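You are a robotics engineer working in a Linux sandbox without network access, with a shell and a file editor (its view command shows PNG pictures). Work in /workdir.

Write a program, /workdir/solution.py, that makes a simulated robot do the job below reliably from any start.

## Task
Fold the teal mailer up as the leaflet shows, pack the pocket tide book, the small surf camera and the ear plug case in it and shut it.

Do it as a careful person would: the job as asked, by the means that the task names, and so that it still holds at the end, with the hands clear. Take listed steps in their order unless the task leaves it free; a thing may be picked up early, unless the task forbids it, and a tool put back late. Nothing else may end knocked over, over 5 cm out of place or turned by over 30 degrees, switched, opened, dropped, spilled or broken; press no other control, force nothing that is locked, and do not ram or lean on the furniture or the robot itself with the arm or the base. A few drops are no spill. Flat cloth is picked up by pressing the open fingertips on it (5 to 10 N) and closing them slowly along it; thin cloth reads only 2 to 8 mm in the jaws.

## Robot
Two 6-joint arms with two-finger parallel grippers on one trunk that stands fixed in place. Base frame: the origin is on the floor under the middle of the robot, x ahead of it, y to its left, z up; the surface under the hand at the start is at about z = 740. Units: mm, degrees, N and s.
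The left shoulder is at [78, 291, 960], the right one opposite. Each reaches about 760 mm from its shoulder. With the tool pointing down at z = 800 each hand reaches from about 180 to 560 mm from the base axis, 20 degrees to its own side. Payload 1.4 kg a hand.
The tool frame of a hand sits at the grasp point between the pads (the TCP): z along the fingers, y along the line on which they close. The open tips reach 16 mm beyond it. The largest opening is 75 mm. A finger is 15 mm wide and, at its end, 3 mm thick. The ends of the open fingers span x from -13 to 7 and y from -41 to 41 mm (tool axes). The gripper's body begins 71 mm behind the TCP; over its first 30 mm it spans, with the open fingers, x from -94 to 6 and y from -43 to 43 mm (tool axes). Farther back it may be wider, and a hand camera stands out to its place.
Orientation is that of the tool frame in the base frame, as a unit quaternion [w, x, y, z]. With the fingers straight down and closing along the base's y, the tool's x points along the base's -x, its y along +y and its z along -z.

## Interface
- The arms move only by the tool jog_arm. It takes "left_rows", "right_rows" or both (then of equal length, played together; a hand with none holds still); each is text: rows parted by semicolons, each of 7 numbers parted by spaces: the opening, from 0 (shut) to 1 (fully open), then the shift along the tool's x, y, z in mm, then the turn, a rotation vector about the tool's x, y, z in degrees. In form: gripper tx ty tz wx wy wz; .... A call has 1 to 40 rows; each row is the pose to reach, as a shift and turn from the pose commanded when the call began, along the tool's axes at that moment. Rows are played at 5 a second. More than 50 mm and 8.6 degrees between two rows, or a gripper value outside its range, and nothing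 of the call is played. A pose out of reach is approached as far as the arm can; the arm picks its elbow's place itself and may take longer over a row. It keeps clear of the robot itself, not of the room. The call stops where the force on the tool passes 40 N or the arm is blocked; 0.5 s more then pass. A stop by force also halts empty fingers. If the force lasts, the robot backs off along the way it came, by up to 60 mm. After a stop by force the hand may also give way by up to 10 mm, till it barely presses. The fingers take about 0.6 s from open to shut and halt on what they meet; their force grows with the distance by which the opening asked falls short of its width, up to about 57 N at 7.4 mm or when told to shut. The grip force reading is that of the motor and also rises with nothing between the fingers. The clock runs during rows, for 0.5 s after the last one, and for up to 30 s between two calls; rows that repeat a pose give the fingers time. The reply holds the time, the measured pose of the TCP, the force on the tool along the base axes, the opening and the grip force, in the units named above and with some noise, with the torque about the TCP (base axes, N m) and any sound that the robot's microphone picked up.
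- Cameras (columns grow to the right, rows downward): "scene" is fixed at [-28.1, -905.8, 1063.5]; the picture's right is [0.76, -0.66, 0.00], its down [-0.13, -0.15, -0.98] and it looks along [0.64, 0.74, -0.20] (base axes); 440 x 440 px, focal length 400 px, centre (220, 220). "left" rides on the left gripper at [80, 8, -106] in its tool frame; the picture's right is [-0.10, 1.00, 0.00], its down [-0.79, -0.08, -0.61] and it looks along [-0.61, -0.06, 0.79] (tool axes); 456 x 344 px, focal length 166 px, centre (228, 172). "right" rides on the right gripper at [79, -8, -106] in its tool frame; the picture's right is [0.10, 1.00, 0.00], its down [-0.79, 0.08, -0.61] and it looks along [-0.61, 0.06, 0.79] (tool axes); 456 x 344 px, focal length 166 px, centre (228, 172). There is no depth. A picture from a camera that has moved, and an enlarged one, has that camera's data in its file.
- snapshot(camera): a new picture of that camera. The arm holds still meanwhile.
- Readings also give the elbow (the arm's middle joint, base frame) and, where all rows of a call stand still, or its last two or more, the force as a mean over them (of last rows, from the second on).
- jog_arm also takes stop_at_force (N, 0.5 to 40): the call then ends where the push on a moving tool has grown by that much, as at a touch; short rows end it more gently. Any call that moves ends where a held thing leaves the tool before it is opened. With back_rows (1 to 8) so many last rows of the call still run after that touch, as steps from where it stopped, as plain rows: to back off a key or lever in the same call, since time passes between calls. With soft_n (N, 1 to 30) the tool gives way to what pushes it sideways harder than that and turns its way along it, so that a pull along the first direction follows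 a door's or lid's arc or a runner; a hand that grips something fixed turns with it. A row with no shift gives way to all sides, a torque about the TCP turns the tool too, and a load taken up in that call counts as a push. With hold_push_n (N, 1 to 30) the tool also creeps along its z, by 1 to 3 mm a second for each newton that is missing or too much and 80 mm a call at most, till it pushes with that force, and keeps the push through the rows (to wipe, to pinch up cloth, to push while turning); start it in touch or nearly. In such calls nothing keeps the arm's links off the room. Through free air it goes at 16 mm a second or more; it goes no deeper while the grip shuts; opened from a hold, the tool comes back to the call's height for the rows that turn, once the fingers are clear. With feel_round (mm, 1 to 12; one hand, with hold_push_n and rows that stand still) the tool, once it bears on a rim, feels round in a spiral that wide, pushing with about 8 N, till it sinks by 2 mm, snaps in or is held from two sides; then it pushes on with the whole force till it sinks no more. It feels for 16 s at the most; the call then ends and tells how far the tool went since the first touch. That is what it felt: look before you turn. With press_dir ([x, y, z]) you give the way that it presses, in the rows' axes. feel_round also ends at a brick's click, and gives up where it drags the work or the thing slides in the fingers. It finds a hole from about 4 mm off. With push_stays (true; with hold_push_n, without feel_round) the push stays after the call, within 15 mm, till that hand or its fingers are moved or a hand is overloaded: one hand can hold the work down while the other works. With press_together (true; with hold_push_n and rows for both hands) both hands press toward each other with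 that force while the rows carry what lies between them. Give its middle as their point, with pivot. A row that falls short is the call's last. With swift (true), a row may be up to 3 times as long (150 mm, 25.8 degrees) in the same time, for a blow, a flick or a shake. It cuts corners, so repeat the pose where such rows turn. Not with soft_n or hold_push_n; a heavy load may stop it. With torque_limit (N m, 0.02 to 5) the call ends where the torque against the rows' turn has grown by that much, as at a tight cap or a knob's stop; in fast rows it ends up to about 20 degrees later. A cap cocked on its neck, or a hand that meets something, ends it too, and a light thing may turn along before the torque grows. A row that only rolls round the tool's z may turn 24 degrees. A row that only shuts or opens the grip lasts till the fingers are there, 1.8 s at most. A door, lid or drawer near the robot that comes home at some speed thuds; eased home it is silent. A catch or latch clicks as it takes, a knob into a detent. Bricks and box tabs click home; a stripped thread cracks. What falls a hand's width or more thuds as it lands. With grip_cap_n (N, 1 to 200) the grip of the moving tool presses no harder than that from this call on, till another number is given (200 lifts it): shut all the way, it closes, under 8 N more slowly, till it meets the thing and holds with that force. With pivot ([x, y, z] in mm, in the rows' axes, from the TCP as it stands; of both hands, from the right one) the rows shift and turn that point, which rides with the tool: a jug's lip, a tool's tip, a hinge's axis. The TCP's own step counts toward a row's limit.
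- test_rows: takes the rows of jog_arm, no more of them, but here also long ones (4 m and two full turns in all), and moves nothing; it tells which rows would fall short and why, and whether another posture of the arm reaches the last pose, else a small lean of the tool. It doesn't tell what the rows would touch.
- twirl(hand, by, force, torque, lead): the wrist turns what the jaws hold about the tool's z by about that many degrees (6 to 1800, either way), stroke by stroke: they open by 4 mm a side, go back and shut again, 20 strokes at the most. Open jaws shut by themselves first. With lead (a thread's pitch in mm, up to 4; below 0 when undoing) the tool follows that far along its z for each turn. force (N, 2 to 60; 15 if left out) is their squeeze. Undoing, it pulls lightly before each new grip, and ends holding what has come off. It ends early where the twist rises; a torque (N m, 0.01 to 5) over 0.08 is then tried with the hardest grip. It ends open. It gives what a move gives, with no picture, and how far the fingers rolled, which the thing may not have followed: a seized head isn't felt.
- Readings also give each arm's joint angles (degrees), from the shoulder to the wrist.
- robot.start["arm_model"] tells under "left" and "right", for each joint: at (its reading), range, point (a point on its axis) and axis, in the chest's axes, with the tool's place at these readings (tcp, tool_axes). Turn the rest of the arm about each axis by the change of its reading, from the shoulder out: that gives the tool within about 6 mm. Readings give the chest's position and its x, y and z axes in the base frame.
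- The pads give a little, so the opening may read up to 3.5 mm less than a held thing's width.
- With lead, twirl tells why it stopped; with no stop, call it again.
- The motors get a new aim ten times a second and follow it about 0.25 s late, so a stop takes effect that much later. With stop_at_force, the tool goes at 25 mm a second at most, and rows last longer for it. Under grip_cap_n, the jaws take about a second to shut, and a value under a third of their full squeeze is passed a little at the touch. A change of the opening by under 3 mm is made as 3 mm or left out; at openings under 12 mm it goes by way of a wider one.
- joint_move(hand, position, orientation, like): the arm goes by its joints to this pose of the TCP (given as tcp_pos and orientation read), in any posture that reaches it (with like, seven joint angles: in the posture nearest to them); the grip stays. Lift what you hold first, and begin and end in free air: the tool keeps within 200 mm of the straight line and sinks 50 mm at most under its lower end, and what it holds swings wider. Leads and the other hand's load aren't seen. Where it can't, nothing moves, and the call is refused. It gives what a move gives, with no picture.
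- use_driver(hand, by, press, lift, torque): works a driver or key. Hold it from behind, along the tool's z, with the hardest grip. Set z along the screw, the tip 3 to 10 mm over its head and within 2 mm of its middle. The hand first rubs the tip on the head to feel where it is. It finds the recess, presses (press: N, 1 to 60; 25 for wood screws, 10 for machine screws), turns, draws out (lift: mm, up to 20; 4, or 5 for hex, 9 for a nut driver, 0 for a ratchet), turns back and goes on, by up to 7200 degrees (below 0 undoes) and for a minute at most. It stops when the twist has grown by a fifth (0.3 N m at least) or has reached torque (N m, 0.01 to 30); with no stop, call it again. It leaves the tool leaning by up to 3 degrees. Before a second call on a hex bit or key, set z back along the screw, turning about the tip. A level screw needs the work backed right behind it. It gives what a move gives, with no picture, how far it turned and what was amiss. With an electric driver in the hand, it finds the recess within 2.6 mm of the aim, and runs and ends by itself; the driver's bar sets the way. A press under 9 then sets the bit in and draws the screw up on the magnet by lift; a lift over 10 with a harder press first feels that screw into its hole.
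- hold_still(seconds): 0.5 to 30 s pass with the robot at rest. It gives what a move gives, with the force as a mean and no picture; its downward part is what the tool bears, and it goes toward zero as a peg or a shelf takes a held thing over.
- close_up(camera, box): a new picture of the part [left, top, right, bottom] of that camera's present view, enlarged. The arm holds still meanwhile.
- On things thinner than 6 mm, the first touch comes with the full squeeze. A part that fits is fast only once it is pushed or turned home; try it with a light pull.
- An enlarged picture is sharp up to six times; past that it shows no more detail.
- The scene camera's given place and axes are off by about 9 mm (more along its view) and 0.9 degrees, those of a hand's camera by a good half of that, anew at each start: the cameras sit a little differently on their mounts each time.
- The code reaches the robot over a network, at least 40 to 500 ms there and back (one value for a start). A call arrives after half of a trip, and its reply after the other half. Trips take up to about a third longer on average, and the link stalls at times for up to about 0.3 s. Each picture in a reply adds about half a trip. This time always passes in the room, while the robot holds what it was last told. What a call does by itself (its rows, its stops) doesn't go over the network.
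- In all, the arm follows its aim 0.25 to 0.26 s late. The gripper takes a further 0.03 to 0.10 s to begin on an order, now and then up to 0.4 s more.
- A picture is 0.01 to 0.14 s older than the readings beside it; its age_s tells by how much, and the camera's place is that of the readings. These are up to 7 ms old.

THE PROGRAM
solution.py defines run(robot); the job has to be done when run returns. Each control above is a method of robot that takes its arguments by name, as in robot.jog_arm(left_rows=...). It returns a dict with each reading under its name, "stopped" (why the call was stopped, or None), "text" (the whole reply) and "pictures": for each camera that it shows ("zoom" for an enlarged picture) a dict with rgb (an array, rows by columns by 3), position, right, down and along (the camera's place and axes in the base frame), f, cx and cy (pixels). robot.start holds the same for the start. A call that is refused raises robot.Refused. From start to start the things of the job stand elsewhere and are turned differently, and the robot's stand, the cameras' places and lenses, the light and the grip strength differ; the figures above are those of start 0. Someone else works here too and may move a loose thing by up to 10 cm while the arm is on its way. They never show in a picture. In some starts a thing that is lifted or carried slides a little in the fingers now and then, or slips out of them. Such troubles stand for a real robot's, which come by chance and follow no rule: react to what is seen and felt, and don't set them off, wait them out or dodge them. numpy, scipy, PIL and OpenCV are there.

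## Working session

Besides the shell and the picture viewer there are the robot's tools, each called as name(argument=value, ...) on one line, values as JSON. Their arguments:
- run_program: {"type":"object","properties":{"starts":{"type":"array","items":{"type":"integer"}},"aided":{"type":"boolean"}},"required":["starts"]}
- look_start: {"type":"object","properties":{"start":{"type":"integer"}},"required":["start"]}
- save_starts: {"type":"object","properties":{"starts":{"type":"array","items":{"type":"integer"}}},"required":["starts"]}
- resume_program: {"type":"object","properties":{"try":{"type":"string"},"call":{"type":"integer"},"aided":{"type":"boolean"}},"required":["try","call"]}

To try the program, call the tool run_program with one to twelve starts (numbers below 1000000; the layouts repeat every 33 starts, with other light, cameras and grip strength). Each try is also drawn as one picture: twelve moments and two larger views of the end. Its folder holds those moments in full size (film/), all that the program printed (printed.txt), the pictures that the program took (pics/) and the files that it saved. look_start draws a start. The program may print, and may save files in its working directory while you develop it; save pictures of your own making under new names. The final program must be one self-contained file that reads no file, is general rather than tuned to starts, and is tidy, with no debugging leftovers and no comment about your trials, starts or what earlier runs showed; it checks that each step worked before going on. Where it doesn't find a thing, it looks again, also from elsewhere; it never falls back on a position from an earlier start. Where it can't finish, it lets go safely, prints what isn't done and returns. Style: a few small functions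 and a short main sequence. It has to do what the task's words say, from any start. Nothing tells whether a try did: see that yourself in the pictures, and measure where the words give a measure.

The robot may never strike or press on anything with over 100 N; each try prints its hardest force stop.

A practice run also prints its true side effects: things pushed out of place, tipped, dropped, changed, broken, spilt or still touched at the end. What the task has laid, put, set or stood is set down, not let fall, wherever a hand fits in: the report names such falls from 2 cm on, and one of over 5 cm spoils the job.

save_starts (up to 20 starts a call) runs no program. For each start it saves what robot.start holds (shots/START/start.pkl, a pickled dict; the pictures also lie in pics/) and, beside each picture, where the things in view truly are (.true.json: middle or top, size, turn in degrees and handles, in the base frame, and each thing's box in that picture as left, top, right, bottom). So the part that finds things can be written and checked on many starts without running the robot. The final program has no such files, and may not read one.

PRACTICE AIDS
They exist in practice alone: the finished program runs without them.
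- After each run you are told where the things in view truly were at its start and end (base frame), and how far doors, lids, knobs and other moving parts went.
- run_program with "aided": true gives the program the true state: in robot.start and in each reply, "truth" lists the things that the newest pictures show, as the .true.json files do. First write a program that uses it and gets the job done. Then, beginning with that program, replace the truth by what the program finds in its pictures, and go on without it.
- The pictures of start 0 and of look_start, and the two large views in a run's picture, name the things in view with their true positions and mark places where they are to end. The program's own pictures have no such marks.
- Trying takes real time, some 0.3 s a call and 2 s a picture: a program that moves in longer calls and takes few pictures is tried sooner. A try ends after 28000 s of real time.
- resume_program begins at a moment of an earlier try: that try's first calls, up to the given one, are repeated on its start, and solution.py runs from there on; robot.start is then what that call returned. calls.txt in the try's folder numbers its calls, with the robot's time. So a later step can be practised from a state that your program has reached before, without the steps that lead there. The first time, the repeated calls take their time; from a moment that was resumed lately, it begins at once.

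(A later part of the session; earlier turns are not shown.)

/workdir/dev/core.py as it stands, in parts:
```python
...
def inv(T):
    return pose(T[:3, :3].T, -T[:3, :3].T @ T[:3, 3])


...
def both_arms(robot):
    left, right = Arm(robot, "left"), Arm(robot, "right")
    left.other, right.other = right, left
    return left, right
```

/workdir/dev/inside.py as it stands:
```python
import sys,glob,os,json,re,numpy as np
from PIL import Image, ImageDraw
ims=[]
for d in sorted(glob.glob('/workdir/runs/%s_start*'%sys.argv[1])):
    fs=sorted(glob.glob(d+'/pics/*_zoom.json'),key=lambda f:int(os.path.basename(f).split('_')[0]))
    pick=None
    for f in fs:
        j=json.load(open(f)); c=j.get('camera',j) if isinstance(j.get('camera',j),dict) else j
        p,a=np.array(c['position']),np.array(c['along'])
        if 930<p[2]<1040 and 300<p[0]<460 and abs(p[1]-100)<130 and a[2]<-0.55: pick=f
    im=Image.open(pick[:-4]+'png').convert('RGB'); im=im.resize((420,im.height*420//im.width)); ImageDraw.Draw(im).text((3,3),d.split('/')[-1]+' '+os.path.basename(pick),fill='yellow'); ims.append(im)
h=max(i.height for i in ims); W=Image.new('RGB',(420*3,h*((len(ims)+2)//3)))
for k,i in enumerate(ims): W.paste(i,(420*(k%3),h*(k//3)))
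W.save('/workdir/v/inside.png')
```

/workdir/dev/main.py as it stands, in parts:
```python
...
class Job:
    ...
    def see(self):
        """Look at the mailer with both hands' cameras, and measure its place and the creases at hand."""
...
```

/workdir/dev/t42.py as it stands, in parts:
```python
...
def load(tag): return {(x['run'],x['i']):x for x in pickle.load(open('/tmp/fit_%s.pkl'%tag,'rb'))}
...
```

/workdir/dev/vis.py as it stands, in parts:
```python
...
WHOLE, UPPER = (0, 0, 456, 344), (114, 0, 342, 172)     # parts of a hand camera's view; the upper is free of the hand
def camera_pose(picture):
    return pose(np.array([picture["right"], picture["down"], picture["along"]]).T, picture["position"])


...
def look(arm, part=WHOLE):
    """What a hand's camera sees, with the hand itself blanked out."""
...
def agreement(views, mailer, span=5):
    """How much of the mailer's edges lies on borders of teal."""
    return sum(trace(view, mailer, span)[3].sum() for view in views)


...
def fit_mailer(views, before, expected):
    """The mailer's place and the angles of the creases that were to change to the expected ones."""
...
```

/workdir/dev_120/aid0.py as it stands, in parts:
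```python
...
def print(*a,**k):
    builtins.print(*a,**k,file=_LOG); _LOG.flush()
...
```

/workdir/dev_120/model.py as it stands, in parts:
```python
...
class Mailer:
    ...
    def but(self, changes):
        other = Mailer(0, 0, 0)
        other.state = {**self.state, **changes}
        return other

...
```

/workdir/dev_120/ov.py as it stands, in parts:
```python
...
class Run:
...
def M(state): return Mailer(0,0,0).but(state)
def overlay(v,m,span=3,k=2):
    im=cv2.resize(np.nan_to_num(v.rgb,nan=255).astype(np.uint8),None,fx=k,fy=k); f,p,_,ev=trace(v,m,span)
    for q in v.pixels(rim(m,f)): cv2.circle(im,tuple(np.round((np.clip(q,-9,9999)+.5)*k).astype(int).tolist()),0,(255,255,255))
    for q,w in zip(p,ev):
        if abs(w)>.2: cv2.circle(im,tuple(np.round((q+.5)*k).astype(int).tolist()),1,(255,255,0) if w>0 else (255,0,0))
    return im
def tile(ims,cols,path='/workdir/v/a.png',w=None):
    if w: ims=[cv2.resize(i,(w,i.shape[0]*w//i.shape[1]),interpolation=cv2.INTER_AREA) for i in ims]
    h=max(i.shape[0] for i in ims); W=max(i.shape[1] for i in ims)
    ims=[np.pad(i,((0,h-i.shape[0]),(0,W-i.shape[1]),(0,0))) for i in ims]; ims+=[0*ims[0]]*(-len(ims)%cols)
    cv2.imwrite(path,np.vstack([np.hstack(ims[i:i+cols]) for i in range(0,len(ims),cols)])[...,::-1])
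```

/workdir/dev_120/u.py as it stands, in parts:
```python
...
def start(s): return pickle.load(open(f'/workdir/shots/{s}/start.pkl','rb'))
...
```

```bash
cd /workdir; for d in runs/135_*; do echo "== ${d##*/} $(grep -h ' see .*fr[0-9]*/[0-9]* ba[0-9/]*$' $d/log.txt | grep -v 'fe[0-9-]' | sed 's/.*err//' | tr '\n' ';')"; grep "TROUBLE\|AGAIN" $d/log.txt | cut -c1-120; done; python3 dev/inside.py 135
```

```text
== 135_start302 (-1 -1 -0) fr83/83 ba83/82;
TROUBLE set_aside stopped in row 10 (left hand): the held thing left the tool; the commanded pose is now the measured on
AGAIN setting the book aside
== 135_start305 (-2 -1 0) fr84/83 ba82/81;
TROUBLE set_aside stopped in row 1 (left hand): the held thing left the tool; the commanded pose is now the measured one
AGAIN setting the book aside
TROUBLE set_aside stopped in row 4 (right hand): the held thing left the tool; the commanded pose is now the measured on
AGAIN setting the camera aside
AGAIN loosening the front wall
TROUBLE facing stopped in row 5 (right hand): the held thing left the tool; the commanded pose is now the measured one
AGAIN packing the camera
== 135_start312 (1 1 -0) fr83/82 ba81/82;
== 135_start318 (-1 -1 0) fr84/84 ba83/82;
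== 135_start319 (1 -0 -0) fr82/80 ba80/80;
== 135_start321 (1 1 -0) fr84/83 ba83/82;
AGAIN packing the camera
== 135_start323 (0 -1 -0) fr84/83 ba83/83;
== 135_start324 (-1 -1 0) fr84/83 ba84/84;
TROUBLE facing stopped in row 2 (right hand): the held thing left the tool; the commanded pose is now the measured one
AGAIN packing the camera
== 135_start325 (0 0 0) fr83/82 ba84/84;
== 135_start326 (-0 -0 0) fr75/74 ba83/83;(0 0 -0) fr83/83 ba81/81;
AGAIN raising the front wall
== 135_start327 (0 3 -0) fr84/82 ba81/81;
TROUBLE facing the book was not between the jaws
AGAIN packing the book
TROUBLE facing stopped in row 5 (left hand): the arm was blocked; the commanded pose is now the measured one
AGAIN folding the lid's right wing
== 135_start328 (-0 -1 0) fr84/83 ba81/81;
TROUBLE bring_blank stopped (right hand): the force on the tool passed its limit at 40 N (the readings are from after th
AGAIN placing the blank
```

save_starts(starts=[302,305,312,319])

```text
shots/302: start.pkl, pics/000_scene.true.json, pics/000_right.true.json, pics/000_left.true.json
shots/305: start.pkl, pics/000_scene.true.json, pics/000_right.true.json, pics/000_left.true.json
shots/312: start.pkl, pics/000_scene.true.json, pics/000_right.true.json, pics/000_left.true.json
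shots/319: start.pkl, pics/000_scene.true.json, pics/000_right.true.json, pics/000_left.true.json
```

```bash
cd /workdir/dev; cat off.py; sed -n '/^class Arm/,/def plan/p' core.py
```

```text
"""offline helpers: fake arms, clearance of hand vs mailer, drawing"""
import sys
src=''.join(open('/workdir/dev/'+f).read() for f in ('core.py','model.py','vis.py','survey.py','fold.py','slide.py','items.py','lid.py'))
exec(src)
np.set_printoptions(precision=1, suppress=True, linewidth=200)
def note(*a): pass
def watch(*a): pass
class FakeRobot:
    start={s+k:v for s,y in (('left',150),('right',-150)) for k,v in (('_orientation',[0,0,1,0]),('_tcp_pos',[300,y,950]),('_grip_width',75))}
def fake(): return both_arms(FakeRobot())
def hand_parts(opening):
    parts=[]
    prof=[(0,-5,2.5),(30,-32,8),(45,-46,14),(60,-68,20),(78,-92,26)]
    for s in (1,-1):
        for (z0,x0,t0),(z1,x1,t1) in zip(prof,prof[1:]):
            parts.append(np.array([(x,s*(opening/2+y),-z) for z,xx,t in ((z0,x0,t0),(z1,x1,t1)) for x in (4.5,xx) for y in (0,min(t,max(43-opening/2,5+t/3)))]))
    parts.append(np.array([(x,y,-z) for z in (80,190) for x in (4,-96) for y in (-43,43)],float))
    parts.append(np.array([(x,y,-z) for z in (105,150) for x in (4,100) for y in (-25,25)],float))
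    return parts
def cloud(opening):
    out=[];lab=[]
    for i,p in enumerate(hand_parts(opening)):
        n=9 if i<8 else 15
        g=np.linspace(0,1,n); a,b,c=[v.ravel()[:,None] for v in np.meshgrid(g,g,g,indexing='ij')]
        keep=((a%1==0)|(b%1==0)|(c%1==0)).ravel()
        P=p.reshape(2,2,2,3); q=0
        for u in (0,1):
            for v in (0,1):
                for w in (0,1): q=q+P[u,v,w]*(a if u else 1-a)*(b if v else 1-b)*(c if w else 1-c)
        out.append(q[keep])
    return np.concatenate(out)
def dist_poly(P,shape):
    s=shape[:,:2]; e=np.roll(s,-1,0)-s; d=P[:,None,:2]-s
    cr=e[:,0]*d[...,1]-e[:,1]*d[...,0]; ins=np.all(cr>=0,1)|np.all(cr<=0,1)
    t=np.clip((d*e).sum(-1)/(e*e).sum(-1),0,1); dd=np.linalg.norm(d-t[...,None]*e,axis=-1).min(1)
    return np.hypot(np.where(ins,0,dd),P[:,2]-1.4)-1.4
def sname(n): return n[:2] if isinstance(n,str) else ('R' if n[1]>0 else 'L')+''.join(w[0] for w in n[0].split())
def clear(T,opening,m,lim=12,skip=8):
    C=cloud(opening); C=C[C[:,2]<-skip]; P=apply(T,C); out=[]
    for name,A in m.poses().items():
        d=dist_poly(apply(inv(A),P),PANELS[name][3]); i=d.argmin()
        if d[i]<lim: out.append('%s%.0f@%.0f'%(sname(name),d[i],-C[i,2]))
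    z=P[:,2].min()-TABLE
    if z<lim: out.append('table%.0f'%z)
    return ' '.join(out)
def draw(path,scenes,scale=0.9):
    rows=[]
    for m,hands in scenes:
        c=m.frame[:3,3]+(0,0,80); ims=[]
        for ax in (np.array([[0,-1,0],[-1,0,0]]),np.array([[0,-1,0],[0,0,-1]]),np.array([[1,0,0],[0,0,-1]])):
            im=np.full((400,500,3),255,np.uint8); f=lambda p:np.round(((p-c)@ax.T)*scale+(250,230 if ax[1,2] else 200)).astype(np.int32)
            for s in m.shapes().values(): cv2.polylines(im,[f(s)],True,(140,140,0),1,cv2.LINE_AA)
            for T,o in hands:
                for p in hand_parts(o): cv2.polylines(im,[cv2.convexHull(f(apply(T,p)))],True,(0,0,200),1,cv2.LINE_AA)
            ims.append(im)
        rows.append(np.hstack(ims))
    cv2.imwrite(path,np.vstack(rows))
class Dry:
    """records way points instead of moving"""
    def __init__(self): self.start=FakeRobot.start; self.log=[]
    def hold_still(self,**k): return {}
def dry():
    rob=Dry(); arms=both_arms(rob)
    def plan(self,way,speed):
        for p in way:
            T,o,f=(tuple(p)+(None,None))[:3] if isinstance(p,tuple) else (p,None,None)
            self.opening=self.opening if o is None else o; T=self.within(T); self.aim=T; self.q=self.joints(T); rob.log.append((self,T,self.opening))
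        return []
    Arm.plan=plan; Arm.jump=lambda self,T: plan(self,[T],0)
    globals()['play']=lambda *a,**k: {}; globals()['look']=lambda *a: None
    return rob,arms
def report(rob,m,skip=(),lim=8):
    for arm,T,o in rob.log:
        c=' '.join(w for w in clear(T,o,m,lim).split() if not any(w.startswith(k) and not w[len(k)].isalpha() for k in skip))
        if c or not arm.reaches(T): print(arm.name[0],(T[:3,3]-m.frame[:3,3]).round(),o,c,'' if arm.reaches(T) else 'UNREACH')
    rob.log.clear()
class Arm:
    """One arm, moved in true coordinates: its calibration, friction and give are allowed for."""

    def __init__(self, robot, name):
        self.robot, self.name, self.side = robot, name, 1 if name == "left" else -1
        self.errors = np.zeros(18)          # joint offsets, base shift and turn, camera turn, hand shift
        self.stated = self.lens = None      # the camera's pose in the frame of the fingers' ends, as told and as found
        self.clicks = 0                     # how many were heard so far
        self.read(robot.start)
        self.sent = self.sensed
        self.aim, self.opening = self.at, self.width
        self.force, self.drag = np.zeros(3), np.zeros(6)
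        self.taken_at = None                # where the thing in the jaws was picked up
        self.bearing = np.zeros(3)          # where on the hand the force acts

    def read(self, reply):
        w, x, y, z = reply[self.name + "_orientation"]
        self.sensed = pose(Rotation.from_quat([x, y, z, w]).as_matrix(), reply[self.name + "_tcp_pos"]) @ pose(p=TIP)
        self.q = inverse(self.side, self.sensed)
        self.width = reply[self.name + "_grip_width"]
        self.clicks += "".join(re.findall("heard:.*", reply.get("text", ""))).count("click")

    def true_pose(self, q, errors):
        return self.mount(errors) @ forward(self.side, q + errors[:6])[0] @ pose(p=errors[15:])

    def mount(self, errors):
        foot = pose(p=(60, 300 * self.side, 900))
        return foot @ small(errors[6:12]) @ inv(foot)

    @property
    def at(self):
        return self.true_pose(self.q, self.errors)

    def camera(self, q):
        return self.true_pose(q, self.errors) @ pose(turn(self.errors[12:15])) @ self.lens

    def joints(self, T):
        return inverse(self.side, inv(self.mount(self.errors)) @ T @ pose(p=-self.errors[15:])) - self.errors[:6]

    def reaches(self, T, elbow=32):
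        """Whether the joints allow the pose, with the hand clear of the robot's body."""
        q, hull = self.joints(T), apply(T, HULL)
        on_body = (hull[:, 0] < 185) & (hull[:, 2] < 860) & (np.abs(hull[:, 1]) < 470)
        return bool(np.all((q > LOW + 5) & (q < HIGH - 5)) and q[2] > elbow and not on_body.any())

    def within(self, T):
        """The pose, tilted about the fingers' ends as far as the arm needs to get there."""
        across = unit(np.cross(Z, T[:3, 3] - (60, 300 * self.side, 0)))
        for angle in sorted(range(-40, 41, 2), key=abs):
            for axis in (T[:3, 1], across):
                tilted = pose(turn(angle * axis) @ T[:3, :3], T[:3, 3])
                if self.reaches(tilted):
                    return tilted
        raise Trouble(f"the {self.name} hand cannot reach {T[:3, 3].round()}")

    def command(self, T, force, before):
        """The pose to command so that the fingers' ends come to T and push with this force."""
        q = self.joints(T)
        if np.isnan(q).any():
            raise Trouble(f"the {self.name} hand cannot reach {T[:3, 3].round()}")
        self.drag = np.clip(self.drag + np.nan_to_num(q - self.joints(before)) / 0.25, -1, 1)
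        tool, points, axes = forward(self.side, q)
        torque = np.cross(axes, apply(tool, self.bearing) - points) @ force / 1000
        return forward(self.side, q + np.degrees(torque / STIFFNESS) + FRICTION * self.drag)[0]

    def plan(self, way, speed):
```

```bash
cd /workdir/dev; cat > t47.py <<'E'
"""replay the see() pictures of a final run, with the calibration of a dev run on the same start"""
from ov import *
def picture(f):
    j=json.load(open(f[:-3]+'json')); j['rgb']=cv2.imread(f)[...,::-1]; return j
class Rob:
    def close_up(s,**k): return {'pictures':{'zoom':s.p}}
def keep(*a): return True
off.keep=keep
ims=[]
for fin,dev,n in (('134_start312','135_start312',312),('133_start302','135_start302',302),('133_start305','135_start305',305),('134_start319','135_start319',319)):
    r=Run(dev); st=pickle.load(open('/workdir/shots/%d/start.pkl'%n,'rb')); rob=Rob(); rob.start=st
    arms=both_arms(rob)
    for a,b in zip(arms,r.arms):
        a.stated=inv(a.sensed)@camera_pose(st['pictures'][a.name]); a.errors,a.lens=b.errors,b.lens; a.width=0
    fs=sorted(glob.glob('/workdir/runs/'+fin+'/pics/*_zoom.png'),key=lambda f:int(os.path.basename(f).split('_')[0]))
    fs=[f for f in fs if abs(json.load(open(f[:-3]+'json'))['f']-331)<14 and json.load(open(f[:-3]+'json'))['position'][2]>1070]
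    rec=[x for x in r.records if x['kind']=='mailer' and x['creases']==['front']][-1]
    m=M(rec['fit']); print(fin)
    for i in range(0,10,2):
        vs=[]
        for a,f in zip(arms,fs[i:i+2]): rob.p=picture(f); vs.append(look(a,UPPER))
        m=fit_mailer(vs,m,({'front':18},{'back':86},{'front':86,'back':84})[min(i//2,2)])
        if i==2: m=m.but({("back ear", 1): -15, ("back ear", -1): -15})
        print('  ',os.path.basename(fs[i]),*['%s %.1f'%(k,m[k]) for k in ('x','y','yaw','front','back')],'agree %.0f'%agreement(vs,m))
        if i==4: ims+=[overlay(v,m,4,1) for v in vs]
        if i>=4 and m['front']>=80: break
tile(ims,4,w=330)
E
python3 t47.py
```

```text
134_start312
   273_zoom.png x 410.8 y 63.0 yaw -7.9 front 20.8 back 0.0 agree 329
   310_zoom.png x 412.4 y 63.6 yaw -6.6 front 20.8 back 89.3 agree 303
   341_zoom.png x 412.8 y 104.6 yaw 1.2 front 78.2 back 81.8 agree 307
   372_zoom.png x 414.7 y 129.3 yaw 6.2 front 82.6 back 81.1 agree 290
133_start302
   276_zoom.png x 398.1 y 88.9 yaw 5.2 front 21.8 back 0.0 agree 302
   312_zoom.png x 401.1 y 88.5 yaw 5.9 front 21.8 back 91.0 agree 266
   344_zoom.png x 389.8 y 136.3 yaw 13.9 front 76.4 back 82.7 agree 235
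   375_zoom.png x 379.0 y 171.3 yaw 21.0 front 83.7 back 81.5 agree 230
133_start305
   325_zoom.png x 492.6 y 21.2 yaw -8.7 front 21.1 back 0.0 agree 306
   361_zoom.png x 492.3 y 19.6 yaw -9.1 front 21.1 back 86.2 agree 261
   392_zoom.png x 498.9 y 56.7 yaw 1.2 front 81.4 back 80.1 agree 322
134_start319
   305_zoom.png x 469.4 y 22.6 yaw -9.7 front 20.3 back 0.0 agree 321
   342_zoom.png x 471.0 y 18.3 yaw -10.6 front 20.3 back 85.8 agree 161
   373_zoom.png x 475.8 y 62.4 yaw -0.8 front 74.3 back 79.7 agree 304
   404_zoom.png x 477.6 y 88.6 yaw 2.9 front 82.5 back 79.2 agree 333
```

View /workdir/v/a.png

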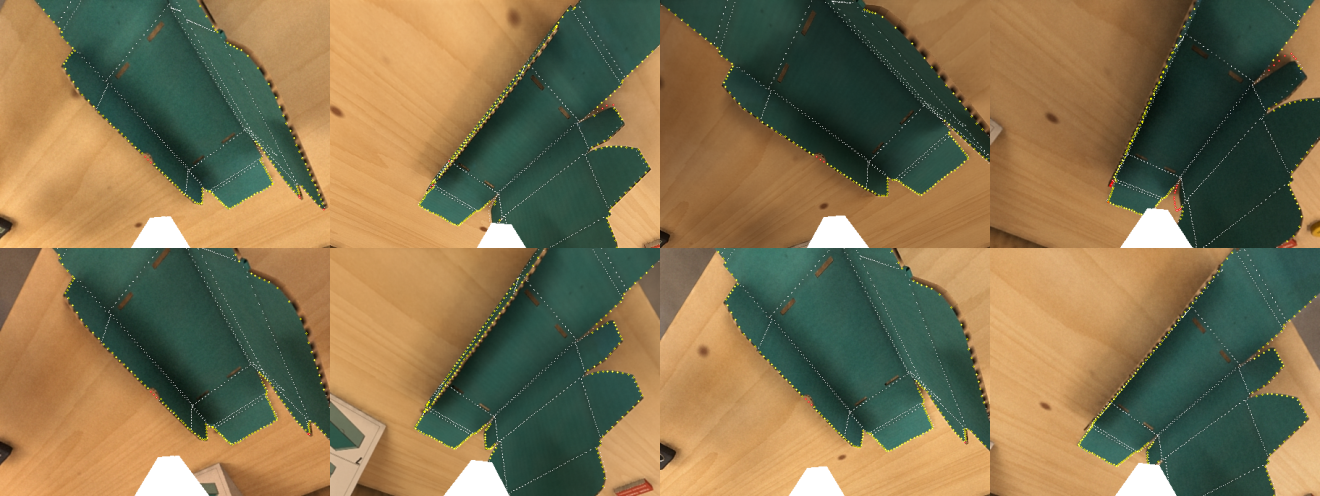

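```bash
cd /workdir; for s in 328 323 327; do echo == $s; for n in $(grep -n "|stopped" runs/135_start$s/log.txt | cut -d: -f1); do sed -n "$((n-5)),$((n+1))p" runs/135_start$s/log.txt | cut -c1-200; echo; done; done; cat dev/slide.py
```

```text
== 328
.t892 r[457.6  27.3 785.8] e[-6.1 -1.9 -7.8] F[-1. -1.  4.] w66 H[-2.  2. 20.] Rt92 Ri14
.t894 l[427.6 116.2 844.8] e[ 0.6 -0.1  0.8] F[ 0.  0. -1.] w0
.t896 l[368.7 295.3 891. ] e[-1.   0.1  1. ] F[ 1. -2. -2.] w0 Rt94 Ri12
.t898 r[461.5  36.1 787.3] e[-4.3  4.4 -4.7] F[-2. -3.  2.] w54 M(447 109 -90 t0) Rfe90 Rt98 Ri18
.t899 r[462.2  30.1 767.3] e[-3.5  1.3 -4.7] F[0. 0. 3.] w43 fr86 Ri43
.t901 r[464.2  24.9 761.8] e[-1.4  3.7 -4.2] F[1. 2. 1.] w21 l[369.2 295.7 891.5] e[-0.4  0.5  1.5] F[ 0. -0. -2.] w0 M(451 121 -90 t0) Rt72 Ri102 |stopped in row 4 (right hand): the held thing left t
.t903 r[461.9  22.3 760.2] e[-3.7  1.1 -5.8] F[1. 1. 1.] w21 l[370.1 294.9 892.7] e[ 0.4 -0.3  2.7] F[-0. -1. -2.] w0 M(451 118 -90 t0)

== 323
== 327
.t904 r[456.8  26.1 788.9] e[-4.3 -0.7 -4.7] F[-0. -1.  4.] w66 H[-2.  1. 20.] M(446 105 -91 t0) Rt92 Ri13
.t906 l[426.5 115.4 843.9] e[ 0.3  0.7 -0.1] F[ 1.  1. -2.] w0
.t908 l[370.7 297.3 891.6] e[-1.8  2.5  1.6] F[ 4.  0. -0.] w0 Rt94
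.t910 r[459.2  32.  786.9] e[-4.   2.7 -5.1] F[-1. -2.  2.] w54 M(446 101 -91 t0) Rt98 Ri22
.t912 r[460.   27.5 767.7] e[-3.1  1.2 -4.3] F[0. 0. 3.] w42 Ri45
.t914 r[464.9  24.6 766.2] e[2.1 5.7 0.2] F[1. 1. 1.] w21 l[371.1 296.8 892.6] e[-1.5  2.1  2.6] F[ 1.  0. -0.] w0 M(451 109 -92 t0) Rbe89 Rt78 Ri88 |stopped in row 4 (right hand): the held thing left
.t915 r[462.1  21.2 764. ] e[-0.7  2.4 -2. ] F[-3. -2.  2.] w21 l[373.8 295.4 895.2] e[1.2 0.6 5.2] F[ 2.  2. -0.] w0 M(449 106 -92 t0) Rt83 Ri84

OK folding the tuck flap t1310
.stage 19 1310.5
.t1316 l[425.6 188.7 853.9] e[ 3.1 -1.3  4.9] F[-1. -0.  2.] w34
.t1317 l[421.1 192.  821.3] e[-1.4  2.  -2.7] F[-1.  0.  3.] w34
.t1319 l[428.2 188.8 784.7] e[ 5.7 -1.2  5.7] F[0. 0. 3.] w9(8.9 g54)
.t1321 l[428.7 188.9 785.2] e[0. 0. 0.] F[1. 0. 4.] w9(8.9 g54) |stopped in row 5 (left hand): the arm was blocked; the commanded pose is now the measured one
TROUBLE facing stopped in row 5 (left hand): the arm was blocked; the commanded pose is now the measured one

# ---------------------------------------------------------------- sliding the flat blank

# pairs of opposite inner corners, each with its way out, and the sense of turning that the pair drives best
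NOTCHES = [((136, -56), (1, -1), (-136, 56), (-1, 1), 1), ((136, 56), (1, 1), (-136, -56), (-1, -1), -1),
           ((78, 218), (1, 0.4), (-136, -56), (-1, -1), -1), ((-78, 218), (-1, 0.4), (136, -56), (1, -1), 1)]


def upright(arm, point):
    """The most upright pose in which the fingers' ends reach a point, if possible with a well bent elbow, or None."""
    away = np.degrees(np.arctan2(point[1] - 300 * arm.side, point[0] - 60))
    for elbow, pitch in [(55, pitch) for pitch in sorted(range(-20, 31, 2), key=abs)] + [(45, 32), (45, 36), (36, 40)]:
        T = pose(turn(0.7 * away * Z) @ slanted(arm.side, 0, pitch), point)
        if arm.reaches(T, elbow) and arm.reaches(raised(T, 45)):
            return T


def squeezing(arms, place, corners, edge, gap=5):
    """Both hands' poses in two opposite corners of the blank, if they can be there."""
    points = apply(on_table(*place), [(*(corner + gap * vec(*out)), 1.5) for corner, out in corners])
    poses = [upright(arm, point) for arm, point in zip(arms, points)]
    if poses[0] is None or poses[1] is None or min(T[0, 3] for T in poses) < edge + 15:
        return None
    apart = poses[0][:3, 3] - poses[1][:3, 3]
    return poses if apart[1] > 0.3 * abs(apart[0]) else None


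def room(place):
    """How far the flat blank stays from the robot's axis."""
    return np.linalg.norm(apply(on_table(*place), RIM)[:, :2], axis=1).min()


def stroke(arms, start, goal, edge):
    """The pair of corners and the blank's places with which it gets nearest to the goal in one go."""
    best = (10, None, None)
    change = vec(goal[0] - start[0], goal[1] - start[1], wrap(goal[2] - start[2]))
    for a, a_out, b, b_out, sense in NOTCHES:
        most = 180 if sense * change[2] > 0 else 50
        for corners in (((a, a_out), (b, b_out)), ((b, b_out), (a, a_out))):
            if squeezing(arms, start, corners, edge, 13) is None:
                continue
            places = [start]
            for part in (change * (1, 1, 0), np.clip(change[2], -most, most) * Z):
                count = int(np.linalg.norm(part * (1, 1, 2.5)) / 12) + 1
                for _ in range(count):
                    place = places[-1] + part / count
                    if squeezing(arms, place, corners, edge) is None or room(place) < min(room(start), 112):
                        break
                    places.append(place)
            gain = np.linalg.norm((places[-1] - start) * (1, 1, 2.5))
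            if gain > best[0] + 10:
                best = (gain, corners, places)
    return best[1:]


def slide(arms, corners, places, edge):
    """Cage the blank between two fingertips in its corners and take it along."""
    for arm, T in zip(arms, squeezing(arms, places[0], corners, edge, 13)):
        touch(arm, T, -3 * Z, above=45)
    level = {arm: max((arm.at - arm.aim)[2, 3] - 4, 0) for arm in arms}       # where the table felt higher than reckoned
    rows = {arm: [] for arm in arms}
    for index, place in enumerate(places):
        poses = squeezing(arms, place, corners, edge)
        for arm, T, other in zip(arms, poses, poses[::-1]):
            heading = unit(T[:3, 3] - arm.aim[:3, 3] + 1e-3 * X) * (1, 1, 0)
            outward = max(heading @ unit(T[:3, 3] - (60, 300 * arm.side, TABLE)), 0)        # that way a finger digs in
            force = 2 * heading + unit(other[:3, 3] - T[:3, 3]) - 3 * (1 - outward) * Z
            rows[arm] += arm.plan([(raised(T, level[arm]), 0, force)], 55 if index else 30)
        count = max(len(part) for part in rows.values())
        rows = {arm: part + part[-1:] * (count - len(part)) for arm, part in rows.items()}
    play(rows, rest=2)
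    away = squeezing(arms, places[-1], corners, edge - 20, 13) or poses
    play({arm: arm.plan([raised(T, 3 + level[arm])], 40) + arm.plan([raised(T, 45)], 100)
          for arm, T in zip(arms, away)})
```

```bash
cd /workdir; n=$(grep -n "TROUBLE" runs/135_start328/log.txt | head -1 | cut -d: -f1); sed -n "$((n-9)),$((n+6))p" runs/135_start328/log.txt | cut -c1-230; grep -n "40 N" runs/135_start323/log.txt runs/135_start323/calls.txt| cut -c1-250; sed -n '/    def plan/,$p' dev/core.py
```

```text
.t197 r[ 426.6  -89.5 1011.6] e[1.4 1.7 3.6] F[-4. -2. -3.] w74
.t200 r[ 269.2 -380.4  974.7] e[-0.8 -0.4 -0.3] F[ 4. -0.  2.] w74
 see (480 -54 2) err(2 0 0)
stroke [482.4 -53.7   2.4] [400.  80.   0.]
.t204 l[327.    6.1 790.3] e[-3.6 -2.8  3.8] F[-3.  2.  0.] w75
.t205 l[327.1   8.7 750.6] e[-3.6 -0.3 -0.9] F[-3.  2.  2.] w0
.t207 l[326.1   8.9 744.9] e[-4.6 -0.   3.4] F[-4.  1.  8.] w0
  touch left -3.0 4.9
.t210 r[ 643.5 -126.4  807.3] e[  9.3 -10.   20.8] F[-3. -1. -1.] w74 M(495 -39 5 t0)
TROUBLE bring_blank stopped (right hand): the force on the tool passed its limit at 40 N (the readings are from after the stop); the commanded pose is now the measured one
AGAIN placing the blank
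.t212 r[ 643.7 -126.4  807.6] e[0.2 0.  0.3] F[-3. -1. -2.] w74
.t213 r[ 644.  -126.4  807.9] e[ 0.3 -0.   0.3] F[-3. -1. -1.] w74
.t214 r[ 641.5 -125.5  831.7] e[ 4.4  2.  13.9] F[6. 2. 1.] w74
.t216 r[ 630.1 -127.5  906.6] e[ 4.9  0.9 12.4] F[-3. -1. -2.] w74
.t219 r[ 621.8 -130.8 1004.1] e[ 3.7 -1.1 21.6] F[-8. -3. -3.] w74
    def plan(self, way, speed):
        """Commanded poses and openings, row by row, along way points (pose, opening, force)."""
        rows = []
        for point in way:
            T, opening, force = (tuple(point) + (None, None))[:3] if isinstance(point, tuple) else (point, None, None)
            opening = self.opening if opening is None else opening
            force = np.zeros(3) if force is None else np.asarray(force, float)
            T, A, F, before = self.within(T), self.aim, self.force, self.aim
            travel = np.linalg.norm(T[:3, 3] - A[:3, 3] + (force - F) * (2, 2, 1.2))
            twist = np.linalg.norm(turn_of(A[:3, :3].T @ T[:3, :3]))
            strain = twist + 1.4 * np.linalg.norm(force - F)
            count = int(np.ceil(max(travel / (speed / 5), twist / (speed / 12), strain / 5, 1)))
            for k in range(1, count + 1):
                step = between(A, T, k / count)
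                rows.append((self.command(step, F + (force - F) * k / count, before), opening))
                before = step
            self.aim, self.opening, self.force = T, opening, force
        return rows

    def text(self, rows):
        """Rows in the form that jog_arm takes."""
        back = inv(self.sent @ pose(p=-TIP))
        steps = [(back @ T @ pose(p=-TIP), opening) for T, opening in rows]
        return "; ".join(" ".join(f"{v:.3f}" for v in (min(opening / 75, 1), *T[:3, 3], *turn_of(T[:3, :3])))
                         for T, opening in steps)

    def move(self, *way, speed=120, rest=1, **options):
        """Go along way points, each a pose or (pose, opening, force), and rest there for so many rows."""
        return play({self: self.plan(way, speed)}, rest, **options)

    def follow(self, *way, speed=60, limit=3, pushes=1):
        """Push along way points (pose, opening, force) one by one, adding the force that the hand's lag calls for."""
        extra = np.zeros(3)
        for T, opening, force in way:
            for _ in range(pushes):
                self.move((T, opening, force + extra), speed=speed)
                _, points, axes = forward(self.side, self.q)
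                levers, lag = np.cross(axes, self.sensed[:3, 3] - points), (self.aim - self.at)[:3, 3]
                extra = extra + 0.6 * np.linalg.solve(levers.T / STIFFNESS @ levers / 1000, lag)
                extra *= limit / max(np.linalg.norm(extra), limit)
                if lag @ unit(force) < 6:
                    break

    def jump(self, T, settle=1.2):
        """Go by the joints, through free air; this also puts the commanded pose beyond doubt."""
        self.force, self.drag = np.zeros(3), np.zeros(6)
        T = self.within(T)
        q = self.joints(T)
        sent = forward(self.side, q)[0]
        x, y, z, w = Rotation.from_matrix(sent[:3, :3]).as_quat()
        for _ in range(3):
            stop = self.robot.joint_move(hand=self.name, position=apply(sent, -TIP).tolist(), orientation=[w, x, y, z],
                                         like=np.insert(q, 2, 0).tolist())["stopped"]
            self.sent, self.aim = sent, T
            self.wait(settle)
            if not stop:
                return
            self.give_up_aim()
            if q[2] > 60 or self.at[2, 3] < TABLE + 70:     # else it was the friction of a stretched arm, read as a force
                break
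        raise Trouble(stop)

    def wait(self, seconds):
        reply = self.robot.hold_still(seconds=seconds)
        self.read(reply)
        watch(reply, [self])

    def relax(self):
        """Stop pushing: command the pose that the hand has."""
        self.aim, self.force, self.bearing = self.at, np.zeros(3), np.zeros(3)
        play({self: [(between(self.sent, self.sensed, k / 5), self.opening) for k in range(1, 6)]}, 0)

    def give_up_aim(self):
        """After a stop, the robot's commanded pose is the measured one."""
        self.sent, self.aim, self.force = self.sensed, self.at, np.zeros(3)


def play(plans, rest=1, may_stop=False, **options):
    """Play the planned rows of one or both arms together; a stop is trouble unless it is allowed for."""
    count = max(len(rows) for rows in plans.values()) + rest
    plans = {arm: rows + rows[-1:] * (count - len(rows)) for arm, rows in plans.items()}
    first = next(iter(plans))
    both = (first, first.other)
    for _ in range(20):
        reply = first.robot.jog_arm(**{arm.name + "_rows": arm.text(rows[:40]) for arm, rows in plans.items()}, **options)
        for arm in both:
            arm.read(reply)
        stop = reply["stopped"] or ""
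        short = max(map(float, sum(re.findall(r"short by ([\d.]+) mm and ([\d.]+)", reply["text"]), ("0",))))
        if "left the tool" in stop and first.taken_at is None:      # the card sprang out of the jaws: go on from there
            done = min(int(re.search(r"row (\d+)", stop)[1]), len(plans[first])) - 1
            left = len(plans[first]) - done
            for arm in both:
                rows = plans[arm][done:] if arm in plans else [(arm.sent, arm.opening)] * left
                arm.sent = arm.sensed
                plans[arm] = [(between(arm.sent, rows[0][0], share), rows[0][1]) for share in (0.25, 0.5, 0.75)] + rows
        elif stop or short > 5:
            for arm in both if stop else plans:
                arm.give_up_aim()
            if may_stop:
                watch(reply, list(plans))
                return reply
            raise Trouble(stop or "a hand fell short of its way") from watch(reply, list(plans))
        else:
            for arm, rows in plans.items():
                arm.sent, plans[arm] = rows[:40][-1][0], rows[40:]
        watch(reply, list(plans))
        if not plans[first]:
            return reply
    raise Trouble("a move was stopped again and again")


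def both_arms(robot):
    left, right = Arm(robot, "left"), Arm(robot, "right")
    left.other, right.other = right, left
    return left, right
```

```bash
cd /workdir; for f in runs/1[0-3]*/log.txt; do awk -v F=$(basename $(dirname $f)) '/^TROUBLE.*left the tool/{print F, "|", pp, "|", p, "|", substr($0,9,32); getline; print "      " $0} {pp=substr(p,1,34); p=substr($0,1,34)}' $f; done | paste - - | cut -c1-170; ls -d runs/1[0-3]*/log.txt | wc -l
```

```text
103_start52 | .t1254 r[ 369.4 -339.6  776.4] e[- | .t1256 r[ 384.1 -212.6  777.7] e[0 | facing stopped in row 5 (right h	      AGAIN packing the camera
109_start27 | .t154 l[535.  354.2 758.2] e[-0.9  | .t156 l[501.1 428.1 770.7] e[0. 0. | set_aside stopped in row 6 (left	      AGAIN setting the case aside
111_start31 | .t120 l[382.6 300.3 759.5] e[ 1.1  | .t122 l[364.9 423.8 772.5] e[0. 0. | set_aside stopped in row 10 (lef	      AGAIN setting the book aside
135_start302 | .t181 l[528.1 320.2 757.2] e[-0.7  | .t184 l[481.8 449.9 773. ] e[0. 0. | set_aside stopped in row 10 (lef	      AGAIN setting the book aside
135_start305 | .t205 l[378.9 399.7 761.7] e[ 0.2  | .t206 l[379.8 399.1 764. ] e[0. 0. | set_aside stopped in row 1 (left	      AGAIN setting the book aside
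135_start305 | .t338 r[420.5 -53.5 754.3] e[-1.8  | .t340 r[ 418.5 -136.6  772.9] e[0. | set_aside stopped in row 4 (righ	      AGAIN setting the camera aside
135_start305 | .t1740 r[ 411.8 -337.6  781.6] e[- | .t1742 r[ 408.1 -224.4  779.2] e[0 | facing stopped in row 5 (right h	      AGAIN packing the camera
135_start324 | .t1240 r[ 338.  -336.   759.9] e[- | .t1242 r[ 340.5 -336.8  784. ] e[0 | facing stopped in row 2 (right h	      AGAIN packing the camera
103
```

```bash
cd /workdir/dev; python3 fin.py; cp ../solution.py ../final_136.py; sed -n '1,/^class Arm/p' ../solution.py; sed -n '/-- the mailer/,/-- seeing/p' ../solution.py | head -120
```

```text
undefined []
unused ['run', '_', '__getitem__', '__init__']
1638 lines, longest 128
"""Fold the teal mailer up, pack the tide book, the ear plug case and the surf camera in it, and shut it.

The hand cameras find the flat blank, whose known shape also serves to calibrate both arms. One hand then holds the
mailer down while the other bends each crease past square, since the card springs back. After each step a model of
the mailer is fitted to new pictures, and the step is repeated till its folds measure as they should.
"""
import copy
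import re

import numpy as np
import cv2
from scipy.optimize import least_squares
from scipy.spatial.transform import Rotation

TABLE = 740.0
X, Y, Z = np.eye(3)
FLIP = np.diag([-1.0, 1.0, -1.0])
TIP = np.array([2.0, 0.0, 16.0])                      # middle of the fingers' ends, tool frame
LOW = np.array([-148, -88, 2, -88, 2, -118.0])
HIGH = np.array([173, 118, 175, 88, 178, 118.0])
STIFFNESS = np.array([80, 80, 80, 10, 10, 10.0])      # N m / rad
FRICTION = np.array([0.27, 0.95, 0.55, 0.45, 0.6, 0.45])  # degrees by which a moving joint trails
HULL = np.array([(0, 0, 0)] + [(x, y, z) for x in (-96, 4) for y in (-43, 43) for z in (-87, -180)]
                + [(100, y, z) for y in (-25, 25) for z in (-105, -150)])  # corners of the hand and its camera


class Trouble(Exception):
    """A step did not work."""


# ---------------------------------------------------------------- geometry

def vec(*values):
    return np.array(values, float)


def unit(v):
    return v / np.linalg.norm(v)


def turn(rotvec):
    """Rotation matrix of a rotation vector in degrees."""
    return cv2.Rodrigues(np.radians(np.asarray(rotvec, float)))[0]


def turn_of(R):
    return np.degrees(Rotation.from_matrix(R).as_rotvec())


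def pose(R=np.eye(3), p=(0, 0, 0)):
    T = np.eye(4)
    T[:3, :3], T[:3, 3] = R, p
    return T


def small(x):
    """Pose of a shift and a rotation vector."""
    return pose(turn(x[3:6]), x[:3])


def inv(T):
    return pose(T[:3, :3].T, -T[:3, :3].T @ T[:3, 3])


def apply(T, points):
    return np.asarray(points, float) @ T[:3, :3].T + T[:3, 3]


def wrap(degrees):
    return (degrees + 180) % 360 - 180


def on_table(x, y, yaw):
    return pose(turn(yaw * Z), (x, y, TABLE))


def forward(side, q):
    """Pose of the fingers' ends, and the joints' points and axes."""
    R, p = np.eye(3), vec(60, 300 * side, 960)
    points, axes = [], []
    for axis, angle, link in zip((-side * Z, Y, Y, Y, side * X, side * Z), q - vec(0, 0, 90, 90, 90, 0),
                                 ((20, 0, 0), (0, 0, 264), (245, 0, 60), (0, 0, -74), (0, 0, 0), (-44, 0, -166.3))):
        points.append(p)
        axes.append(R @ axis)
        R = R @ turn(axis * angle)
        p = p + R @ link
    return pose(R @ FLIP, p + R @ FLIP @ TIP), np.array(points), np.array(axes)


def inverse(side, T):
    """Joint angles for a pose of the fingers' ends; NaN where it is too far."""
    w = apply(T, -TIP - (44, 0, 166.3)) - (60, 300 * side, 960)
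    swing = np.arctan2(w[1], w[0])
    pitch, tilt, roll = Rotation.from_matrix(turn(-np.degrees(swing) * Z) @ T[:3, :3] @ FLIP).as_euler("YXZ")
    r, z = np.hypot(w[0], w[1]) - 20 + 74 * np.sin(pitch), w[2] + 74 * np.cos(pitch)
    span, upper, fore = np.hypot(r, z), 264, np.hypot(245, 60)
    if not 100 < span < upper + fore:
        return np.full(6, np.nan)
    shoulder = np.arctan2(r, z) - np.arccos((upper ** 2 + span ** 2 - fore ** 2) / (2 * upper * span))
    elbow = np.pi - np.arccos((upper ** 2 + fore ** 2 - span ** 2) / (2 * upper * fore)) + np.arctan2(60, 245)
    return np.degrees([-side * swing, shoulder, elbow, pitch - shoulder - elbow + np.pi,
                       side * tilt + np.pi / 2, side * roll])


def between(A, B, share):
    R = A[:3, :3] @ turn(share * turn_of(A[:3, :3].T @ B[:3, :3]))
    return pose(R, A[:3, 3] + share * (B[:3, 3] - A[:3, 3]))


# ---------------------------------------------------------------- arms

class Arm:
# ---------------------------------------------------------------- the mailer

BOARD = 2.8


def box(x0, x1, y0, y1):
    return [(x0, y0), (x1, y0), (x1, y1), (x0, y1)]


def panels():
    """Each panel's parent, a point on its crease, the way it extends from there, and its outline.

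    The mailer's frame lies under the middle of its floor: x to its right, y toward the lid."""
    tuck = [(75, 221.7), (75, 258), (72, 269), (65, 276), (55, 279)]
    table = {"floor": (None, (0, 0), X, box(-90.7, 90.7, -54, 54)),
             "front": ("floor", (0, -54), -Y, box(-87.4, 87.4, -117, -54)),
             "back": ("floor", (0, 54), Y, box(-87.4, 87.4, 54, 117)),
             "lid": ("back", (0, 117), Y, box(-80.5, 80.5, 117, 221.7)),
             "tuck": ("lid", (0, 221.7), Y, tuck + [(-x, y) for x, y in tuck[::-1]])}
    ear = vec((87.4, 57.5), (133, 57.5), (136, 60), (136, 100), (111, 113.5), (87.4, 115))
    wing = vec((80, 118), (92, 121), (105, 130), (118, 144), (131, 163), (131, 196), (80, 213))
    inner = vec((160.5, -51), (222.5, -49), (222.5, 49), (160.5, 51))
    for s in (1, -1):
        for name, parent, crease, shape in (("front ear", "front", 87.4, ear * (1, -1)), ("back ear", "back", 87.4, ear),
                                            ("wing", "lid", 79.6, wing), ("outer", "floor", 90.7, box(90.7, 153.8, -56, 56)),
                                            ("top", ("outer", s), 153.8, box(153.8, 160.5, -52, 52)),
                                            ("inner", ("top", s), 160.5, inner)):
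            table[name, s] = (parent, (s * crease, 0), s * X, np.asarray(shape) * (s, 1))
    return {name: (parent, vec(*at, BOARD / 2), way, np.c_[shape, np.full(len(shape), BOARD / 2)])
            for name, (parent, at, way, shape) in table.items()}


PANELS = panels()
CREASES = [name for name in PANELS if name != "floor"]


class Mailer:
    """Where the mailer lies and how far each crease is folded."""

    def __init__(self, x, y, yaw):
        self.state = {"x": x, "y": y, "yaw": yaw, **{name: 0.0 for name in CREASES}}

    def __getitem__(self, name):
        return self.state[name]

    def but(self, changes):
        other = Mailer(0, 0, 0)
        other.state = {**self.state, **changes}
        return other

    @property
    def frame(self):
        return on_table(self["x"], self["y"], self["yaw"])

    def poses(self):
        """For each panel, the pose that takes its points on the flat blank to where they are now."""
        poses = {"floor": self.frame}
        for name in CREASES:
            parent, at, way, _ = PANELS[name]
            R = turn(self[name] * vec(way[1], -way[0], 0))
            poses[name] = poses[parent] @ pose(R, at - R @ at)
        return poses

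    def shapes(self):
        return {name: apply(T, PANELS[name][3]) for name, T in self.poses().items()}


def rim_points(step=6):
    """Points along the edges of all panels: their panel, place, and the way out of the panel."""
    owners, points, outs = [], [], []
    for index, (_, _, _, shape) in enumerate(PANELS.values()):
        for a, b in zip(shape, np.roll(shape, -1, 0)):
            count, out = int(np.linalg.norm(b - a) / step), unit(np.cross(b - a, Z))
            for k in range(count):
                owners.append(index)
                points.append(a + (b - a) * (k + 0.5) / count)
                outs.append(out * np.sign(out @ (a - shape.mean(0))))
    return np.array(owners), np.array(points), np.array(outs)


RIM_OWNER, RIM, RIM_OUT = rim_points()


def rim(mailer, points=RIM):
    """Where these points, one for each of the rim's, are on the folded mailer."""
    T = np.array(list(mailer.poses().values()))[RIM_OWNER]
    return np.einsum("nij,...nj->...ni", T[:, :3, :3], points) + T[:, :3, 3]


# ---------------------------------------------------------------- seeing
```

```bash
cd /workdir; sed -n '/^def hold_wall/,/^class Job/p' solution.py; sed -n '/    def withdraw/,/^def look_round/p' solution.py; tail -12 solution.py; grep -n -i "start [0-9]\|trial\|earlier\|run [0-9]\|debug\|TODO" solution.py
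```

```text
def hold_wall(arm, station, force=12):
    """Grip the side wall near its front end and press the mailer down by it."""
    T = station.hand(arm, (-28, arm.side * 87.4, 39), 0, 53)
    arm.jump(raised(T, 70))
    arm.move((raised(T, 45), 34), rest=0)
    arm.move((T, 34), (T, 0), speed=60, rest=3)
    arm.move((T, 0, -force * Z), speed=30)


def release_wall(arm):
    arm.move(raised(arm.aim, 0), speed=40, rest=0)
    arm.move((arm.aim, 34), rest=2)
    lift(arm)


def fold_tuck(arm, station, start, peak):
    """Take the tuck flap from the side and turn it as far as the wrist rolls; the outer finger then bends it on."""
    def at(angle, opening=0, gap=0, force=0 * Z, out=0):
        crease = station.frame @ pose(turn(-angle * Y), HINGE + 104.7 * Z)
        behind = turn(max(angle - 106, 0) * Y)
        place = vec(0, arm.side * (52 + out), 42 + max(angle - 106, 0) / 8) - gap / 2 * behind @ X
        return crease @ pose(behind @ slanted(arm.side, 91 - out / 7, 0, 90), place), opening + gap, station.way(force)

    arm.jump(at(start, out=130)[0])
    arm.move(at(start, 40, out=110), at(start, 40), rest=0)
    arm.move(at(start), rest=3)
    arm.move(*[at(angle, force=1.5 * X) for angle in np.linspace(start + 10, 106, 9)], speed=100)
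    arm.follow(*[at(angle, 0, 22, 3 * forward_by(205)) for angle in np.linspace(110, peak, 4)], limit=2)
    arm.wait(8)
    arm.move(at(125, 0, 22), at(106, 0, 22), at(90, 30), at(78, 36), at(78, 36, out=110), speed=100, rest=0)


def fold_wing(arm, station, peak):
    """Push a wing of the upright lid in, far enough past square that it stays."""
    def at(angle, force):
        c, s = np.cos(np.radians(angle)), np.sin(np.radians(angle))
        along, push = vec(-s, arm.side * c, 0), vec(-c, -arm.side * s, 0)
        late = np.clip((angle - 85) / 60, 0, 1)
        slant = (62 - 4 * late, 4 + 6 * late, 0, 45 * late * arm.side)
        root = vec(HINGE[0] - 1.5 * force * c, arm.side * 79.6, 116 - angle / 20)
        radius = np.interp(angle, (10, 40, 75, 110), (40, 45, 45, 40))
        return station.hand(arm, root + radius * along - 5 * push, *slant), 0, station.way(force * (push + 0.3 * max(c, 0) * Z))

    start = station.hand(arm, (HINGE[0] + 30, arm.side * 120, 116), 62, 4)
    arm.jump(raised(backed(start, 70), 10))
    arm.move((backed(start, 50), 0), start, at(-5, 0), rest=0)
    arm.follow(*[at(angle, 3) for angle in (10, 30, 48, 64, 80, *np.linspace(100, peak, 4))], speed=80, limit=5, pushes=3)
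    arm.wait(8)
    arm.move(*[at(angle, 0) for angle in (140, 115, 90, 65)], backed(at(65, 0)[0], 60), speed=110, rest=0)


def press_lid(arm, station, *way):
    """Take the fingers' ends along (angle of the lid, push) on the lid's outer face."""
    arm.move(*[(station.hand(arm, HINGE + 78 * forward_by(lid) + 2 * forward_by(lid - 90) + 45 * arm.side * Y, 50), 0,
                station.way(push * forward_by(lid + 90))) for lid, push in way], speed=45)


def lead_tuck(arm, station, lid, tuck):
    """Pinch lid and tuck flap together and lead the flap in behind the front wall, while the other hand steadies the mailer."""
    def pinching(lid, tuck, pitch, clear, force):
        crease = HINGE + 104.7 * forward_by(lid) + 15 * arm.side * Y
        front = crease + 43 * forward_by(lid + tuck) + 2 * forward_by(lid + tuck - 90)
        out, across = forward_by(lid - 90), forward_by(pitch - 90)
        opening = min((clear + 1.5 - (front - HINGE) @ out) / (across @ out), 72)
        T = pose(turn(-pitch * Y) @ slanted(arm.side, 20, 0, 90), front + opening / 2 * across)
        return station.frame @ T, opening, station.way(force)

    def carry(*angles):
        for angle in angles:
            force = 2.9 * forward_by(angle + 90) - (2 - angle / 50) * forward_by(angle)
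            arm.move(pinching(angle, 116, angle - 15, 0, force), speed=50)

    other, upright = arm.other, lid < 25
    on_wall = station.hand(other, (-25, other.side * 80, 71), 68)
    if upright:
        touch(other, on_wall, -8 * Z, above=40)
    first, opening, _ = pinching(lid, min(tuck, 88) - 15, max(lid - 35, 8), 20, 0 * Z)
    arm.jump(raised(first, 30))
    arm.move((raised(first, 25), opening), first, rest=0)
    lid = min(lid, 40)
    closing = (85, 35, 4, 10, 0.5), (98, 28, 0, 4, 1.5), (110, 22, -4, 1, 2), (116, 17, -8, 0, 2)
    arm.move(*[pinching(lid, angle, max(lid - behind, pitch), clear, force * forward_by(192))
               for angle, behind, pitch, clear, force in closing], speed=50)
    if upright:
        carry(*np.linspace(lid + 10, 37, 3))
        other.move(raised(on_wall, 10), backed(raised(on_wall, 25), 60), speed=80, rest=0)
    carry(49, 61)
    other.jump(station.hand(other, (20, 150 * other.side, 175), 50), 0.5)
    press_lid(other, station, (40, 0), (50, 0), (60, 3), (67, 3.5))
    arm.move((backed(arm.at, 6), arm.opening + 8), speed=40, rest=2)
    arm.move(raised(backed(arm.aim, 15), 5), raised(backed(arm.aim, 70), 20), speed=60)


def shut_lid(arm, station, lid, tuck):
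    """Press the lid home, once its flap is in; tell whether it went all the way down."""
    if lid < 60:
        lead_tuck(arm.other, station, lid, tuck)
    else:
        arm.jump(station.hand(arm, (20, 150 * arm.side, 175), 50), 0.5)
        press_lid(arm, station, (40, 0), (50, 0), (62, 1))
    press_lid(arm, station, (78, 4), (91, 5), (91, 9))
    arm.wait(20)
    home = arm.at[2, 3] < TABLE + 71
    lift(arm)
    return home


# ---------------------------------------------------------------- the job

class Job:
    def withdraw(self):
        """Set down what is carried, let go and bring both hands clear, whatever stops a single move."""
        for arm in 2 * sorted(self.arms, key=lambda arm: (arm.taken_at is not None, -arm.at[2, 2])):
            self.attempt(arm.relax)
            for _ in range(4):
                if arm.taken_at is not None and arm.width > 30:
                    self.attempt(put_back, arm)
            arm.taken_at = None
            if arm.at[2, 3] < TABLE + 225:
                opening = min(arm.width + 14, 75) if arm.width > 1.5 else 0
                self.attempt(arm.move, (arm.at, opening), rest=3, grip_cap_n=200)
                for back, up in ((12, 0), (28, 40), (20, 60)):
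                    self.attempt(arm.move, (raised(backed(arm.at, back), up), opening), speed=60, rest=0)
            self.attempt(park, arm)

    def attempt(self, action, *details, **options):
        """What an action gives, or None where it ran into trouble."""
        try:
            return action(*details, **options)
        except Exception as trouble:
            print("Trouble:", trouble)

    def achieve(self, what, step, *details):
        """Repeat a step, from a safe state, till it tells that it worked; tell whether it did."""
        self.coming, self.height, self.from_side = {}, 0, False
        for self.tries in range(5):
            worked = self.attempt(step, self, *details)
            if worked:
                return True
            print(f"Step not achieved at attempt {self.tries + 1}: {what}")
            if worked is None:
                self.withdraw()
                if self.mailer:
                    self.attempt(self.see)
        return False


def look_round(job):
    yield "shutting the lid", shut


def run(robot):
    job = Job(robot)
    to_do = steps(job)
    for step in to_do:
        if not job.achieve(*step):
            job.withdraw()
            print("Not done:", "; ".join(name for name, *_ in [step, *to_do]))
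            return
    print("The mailer is folded, packed and shut.")
```

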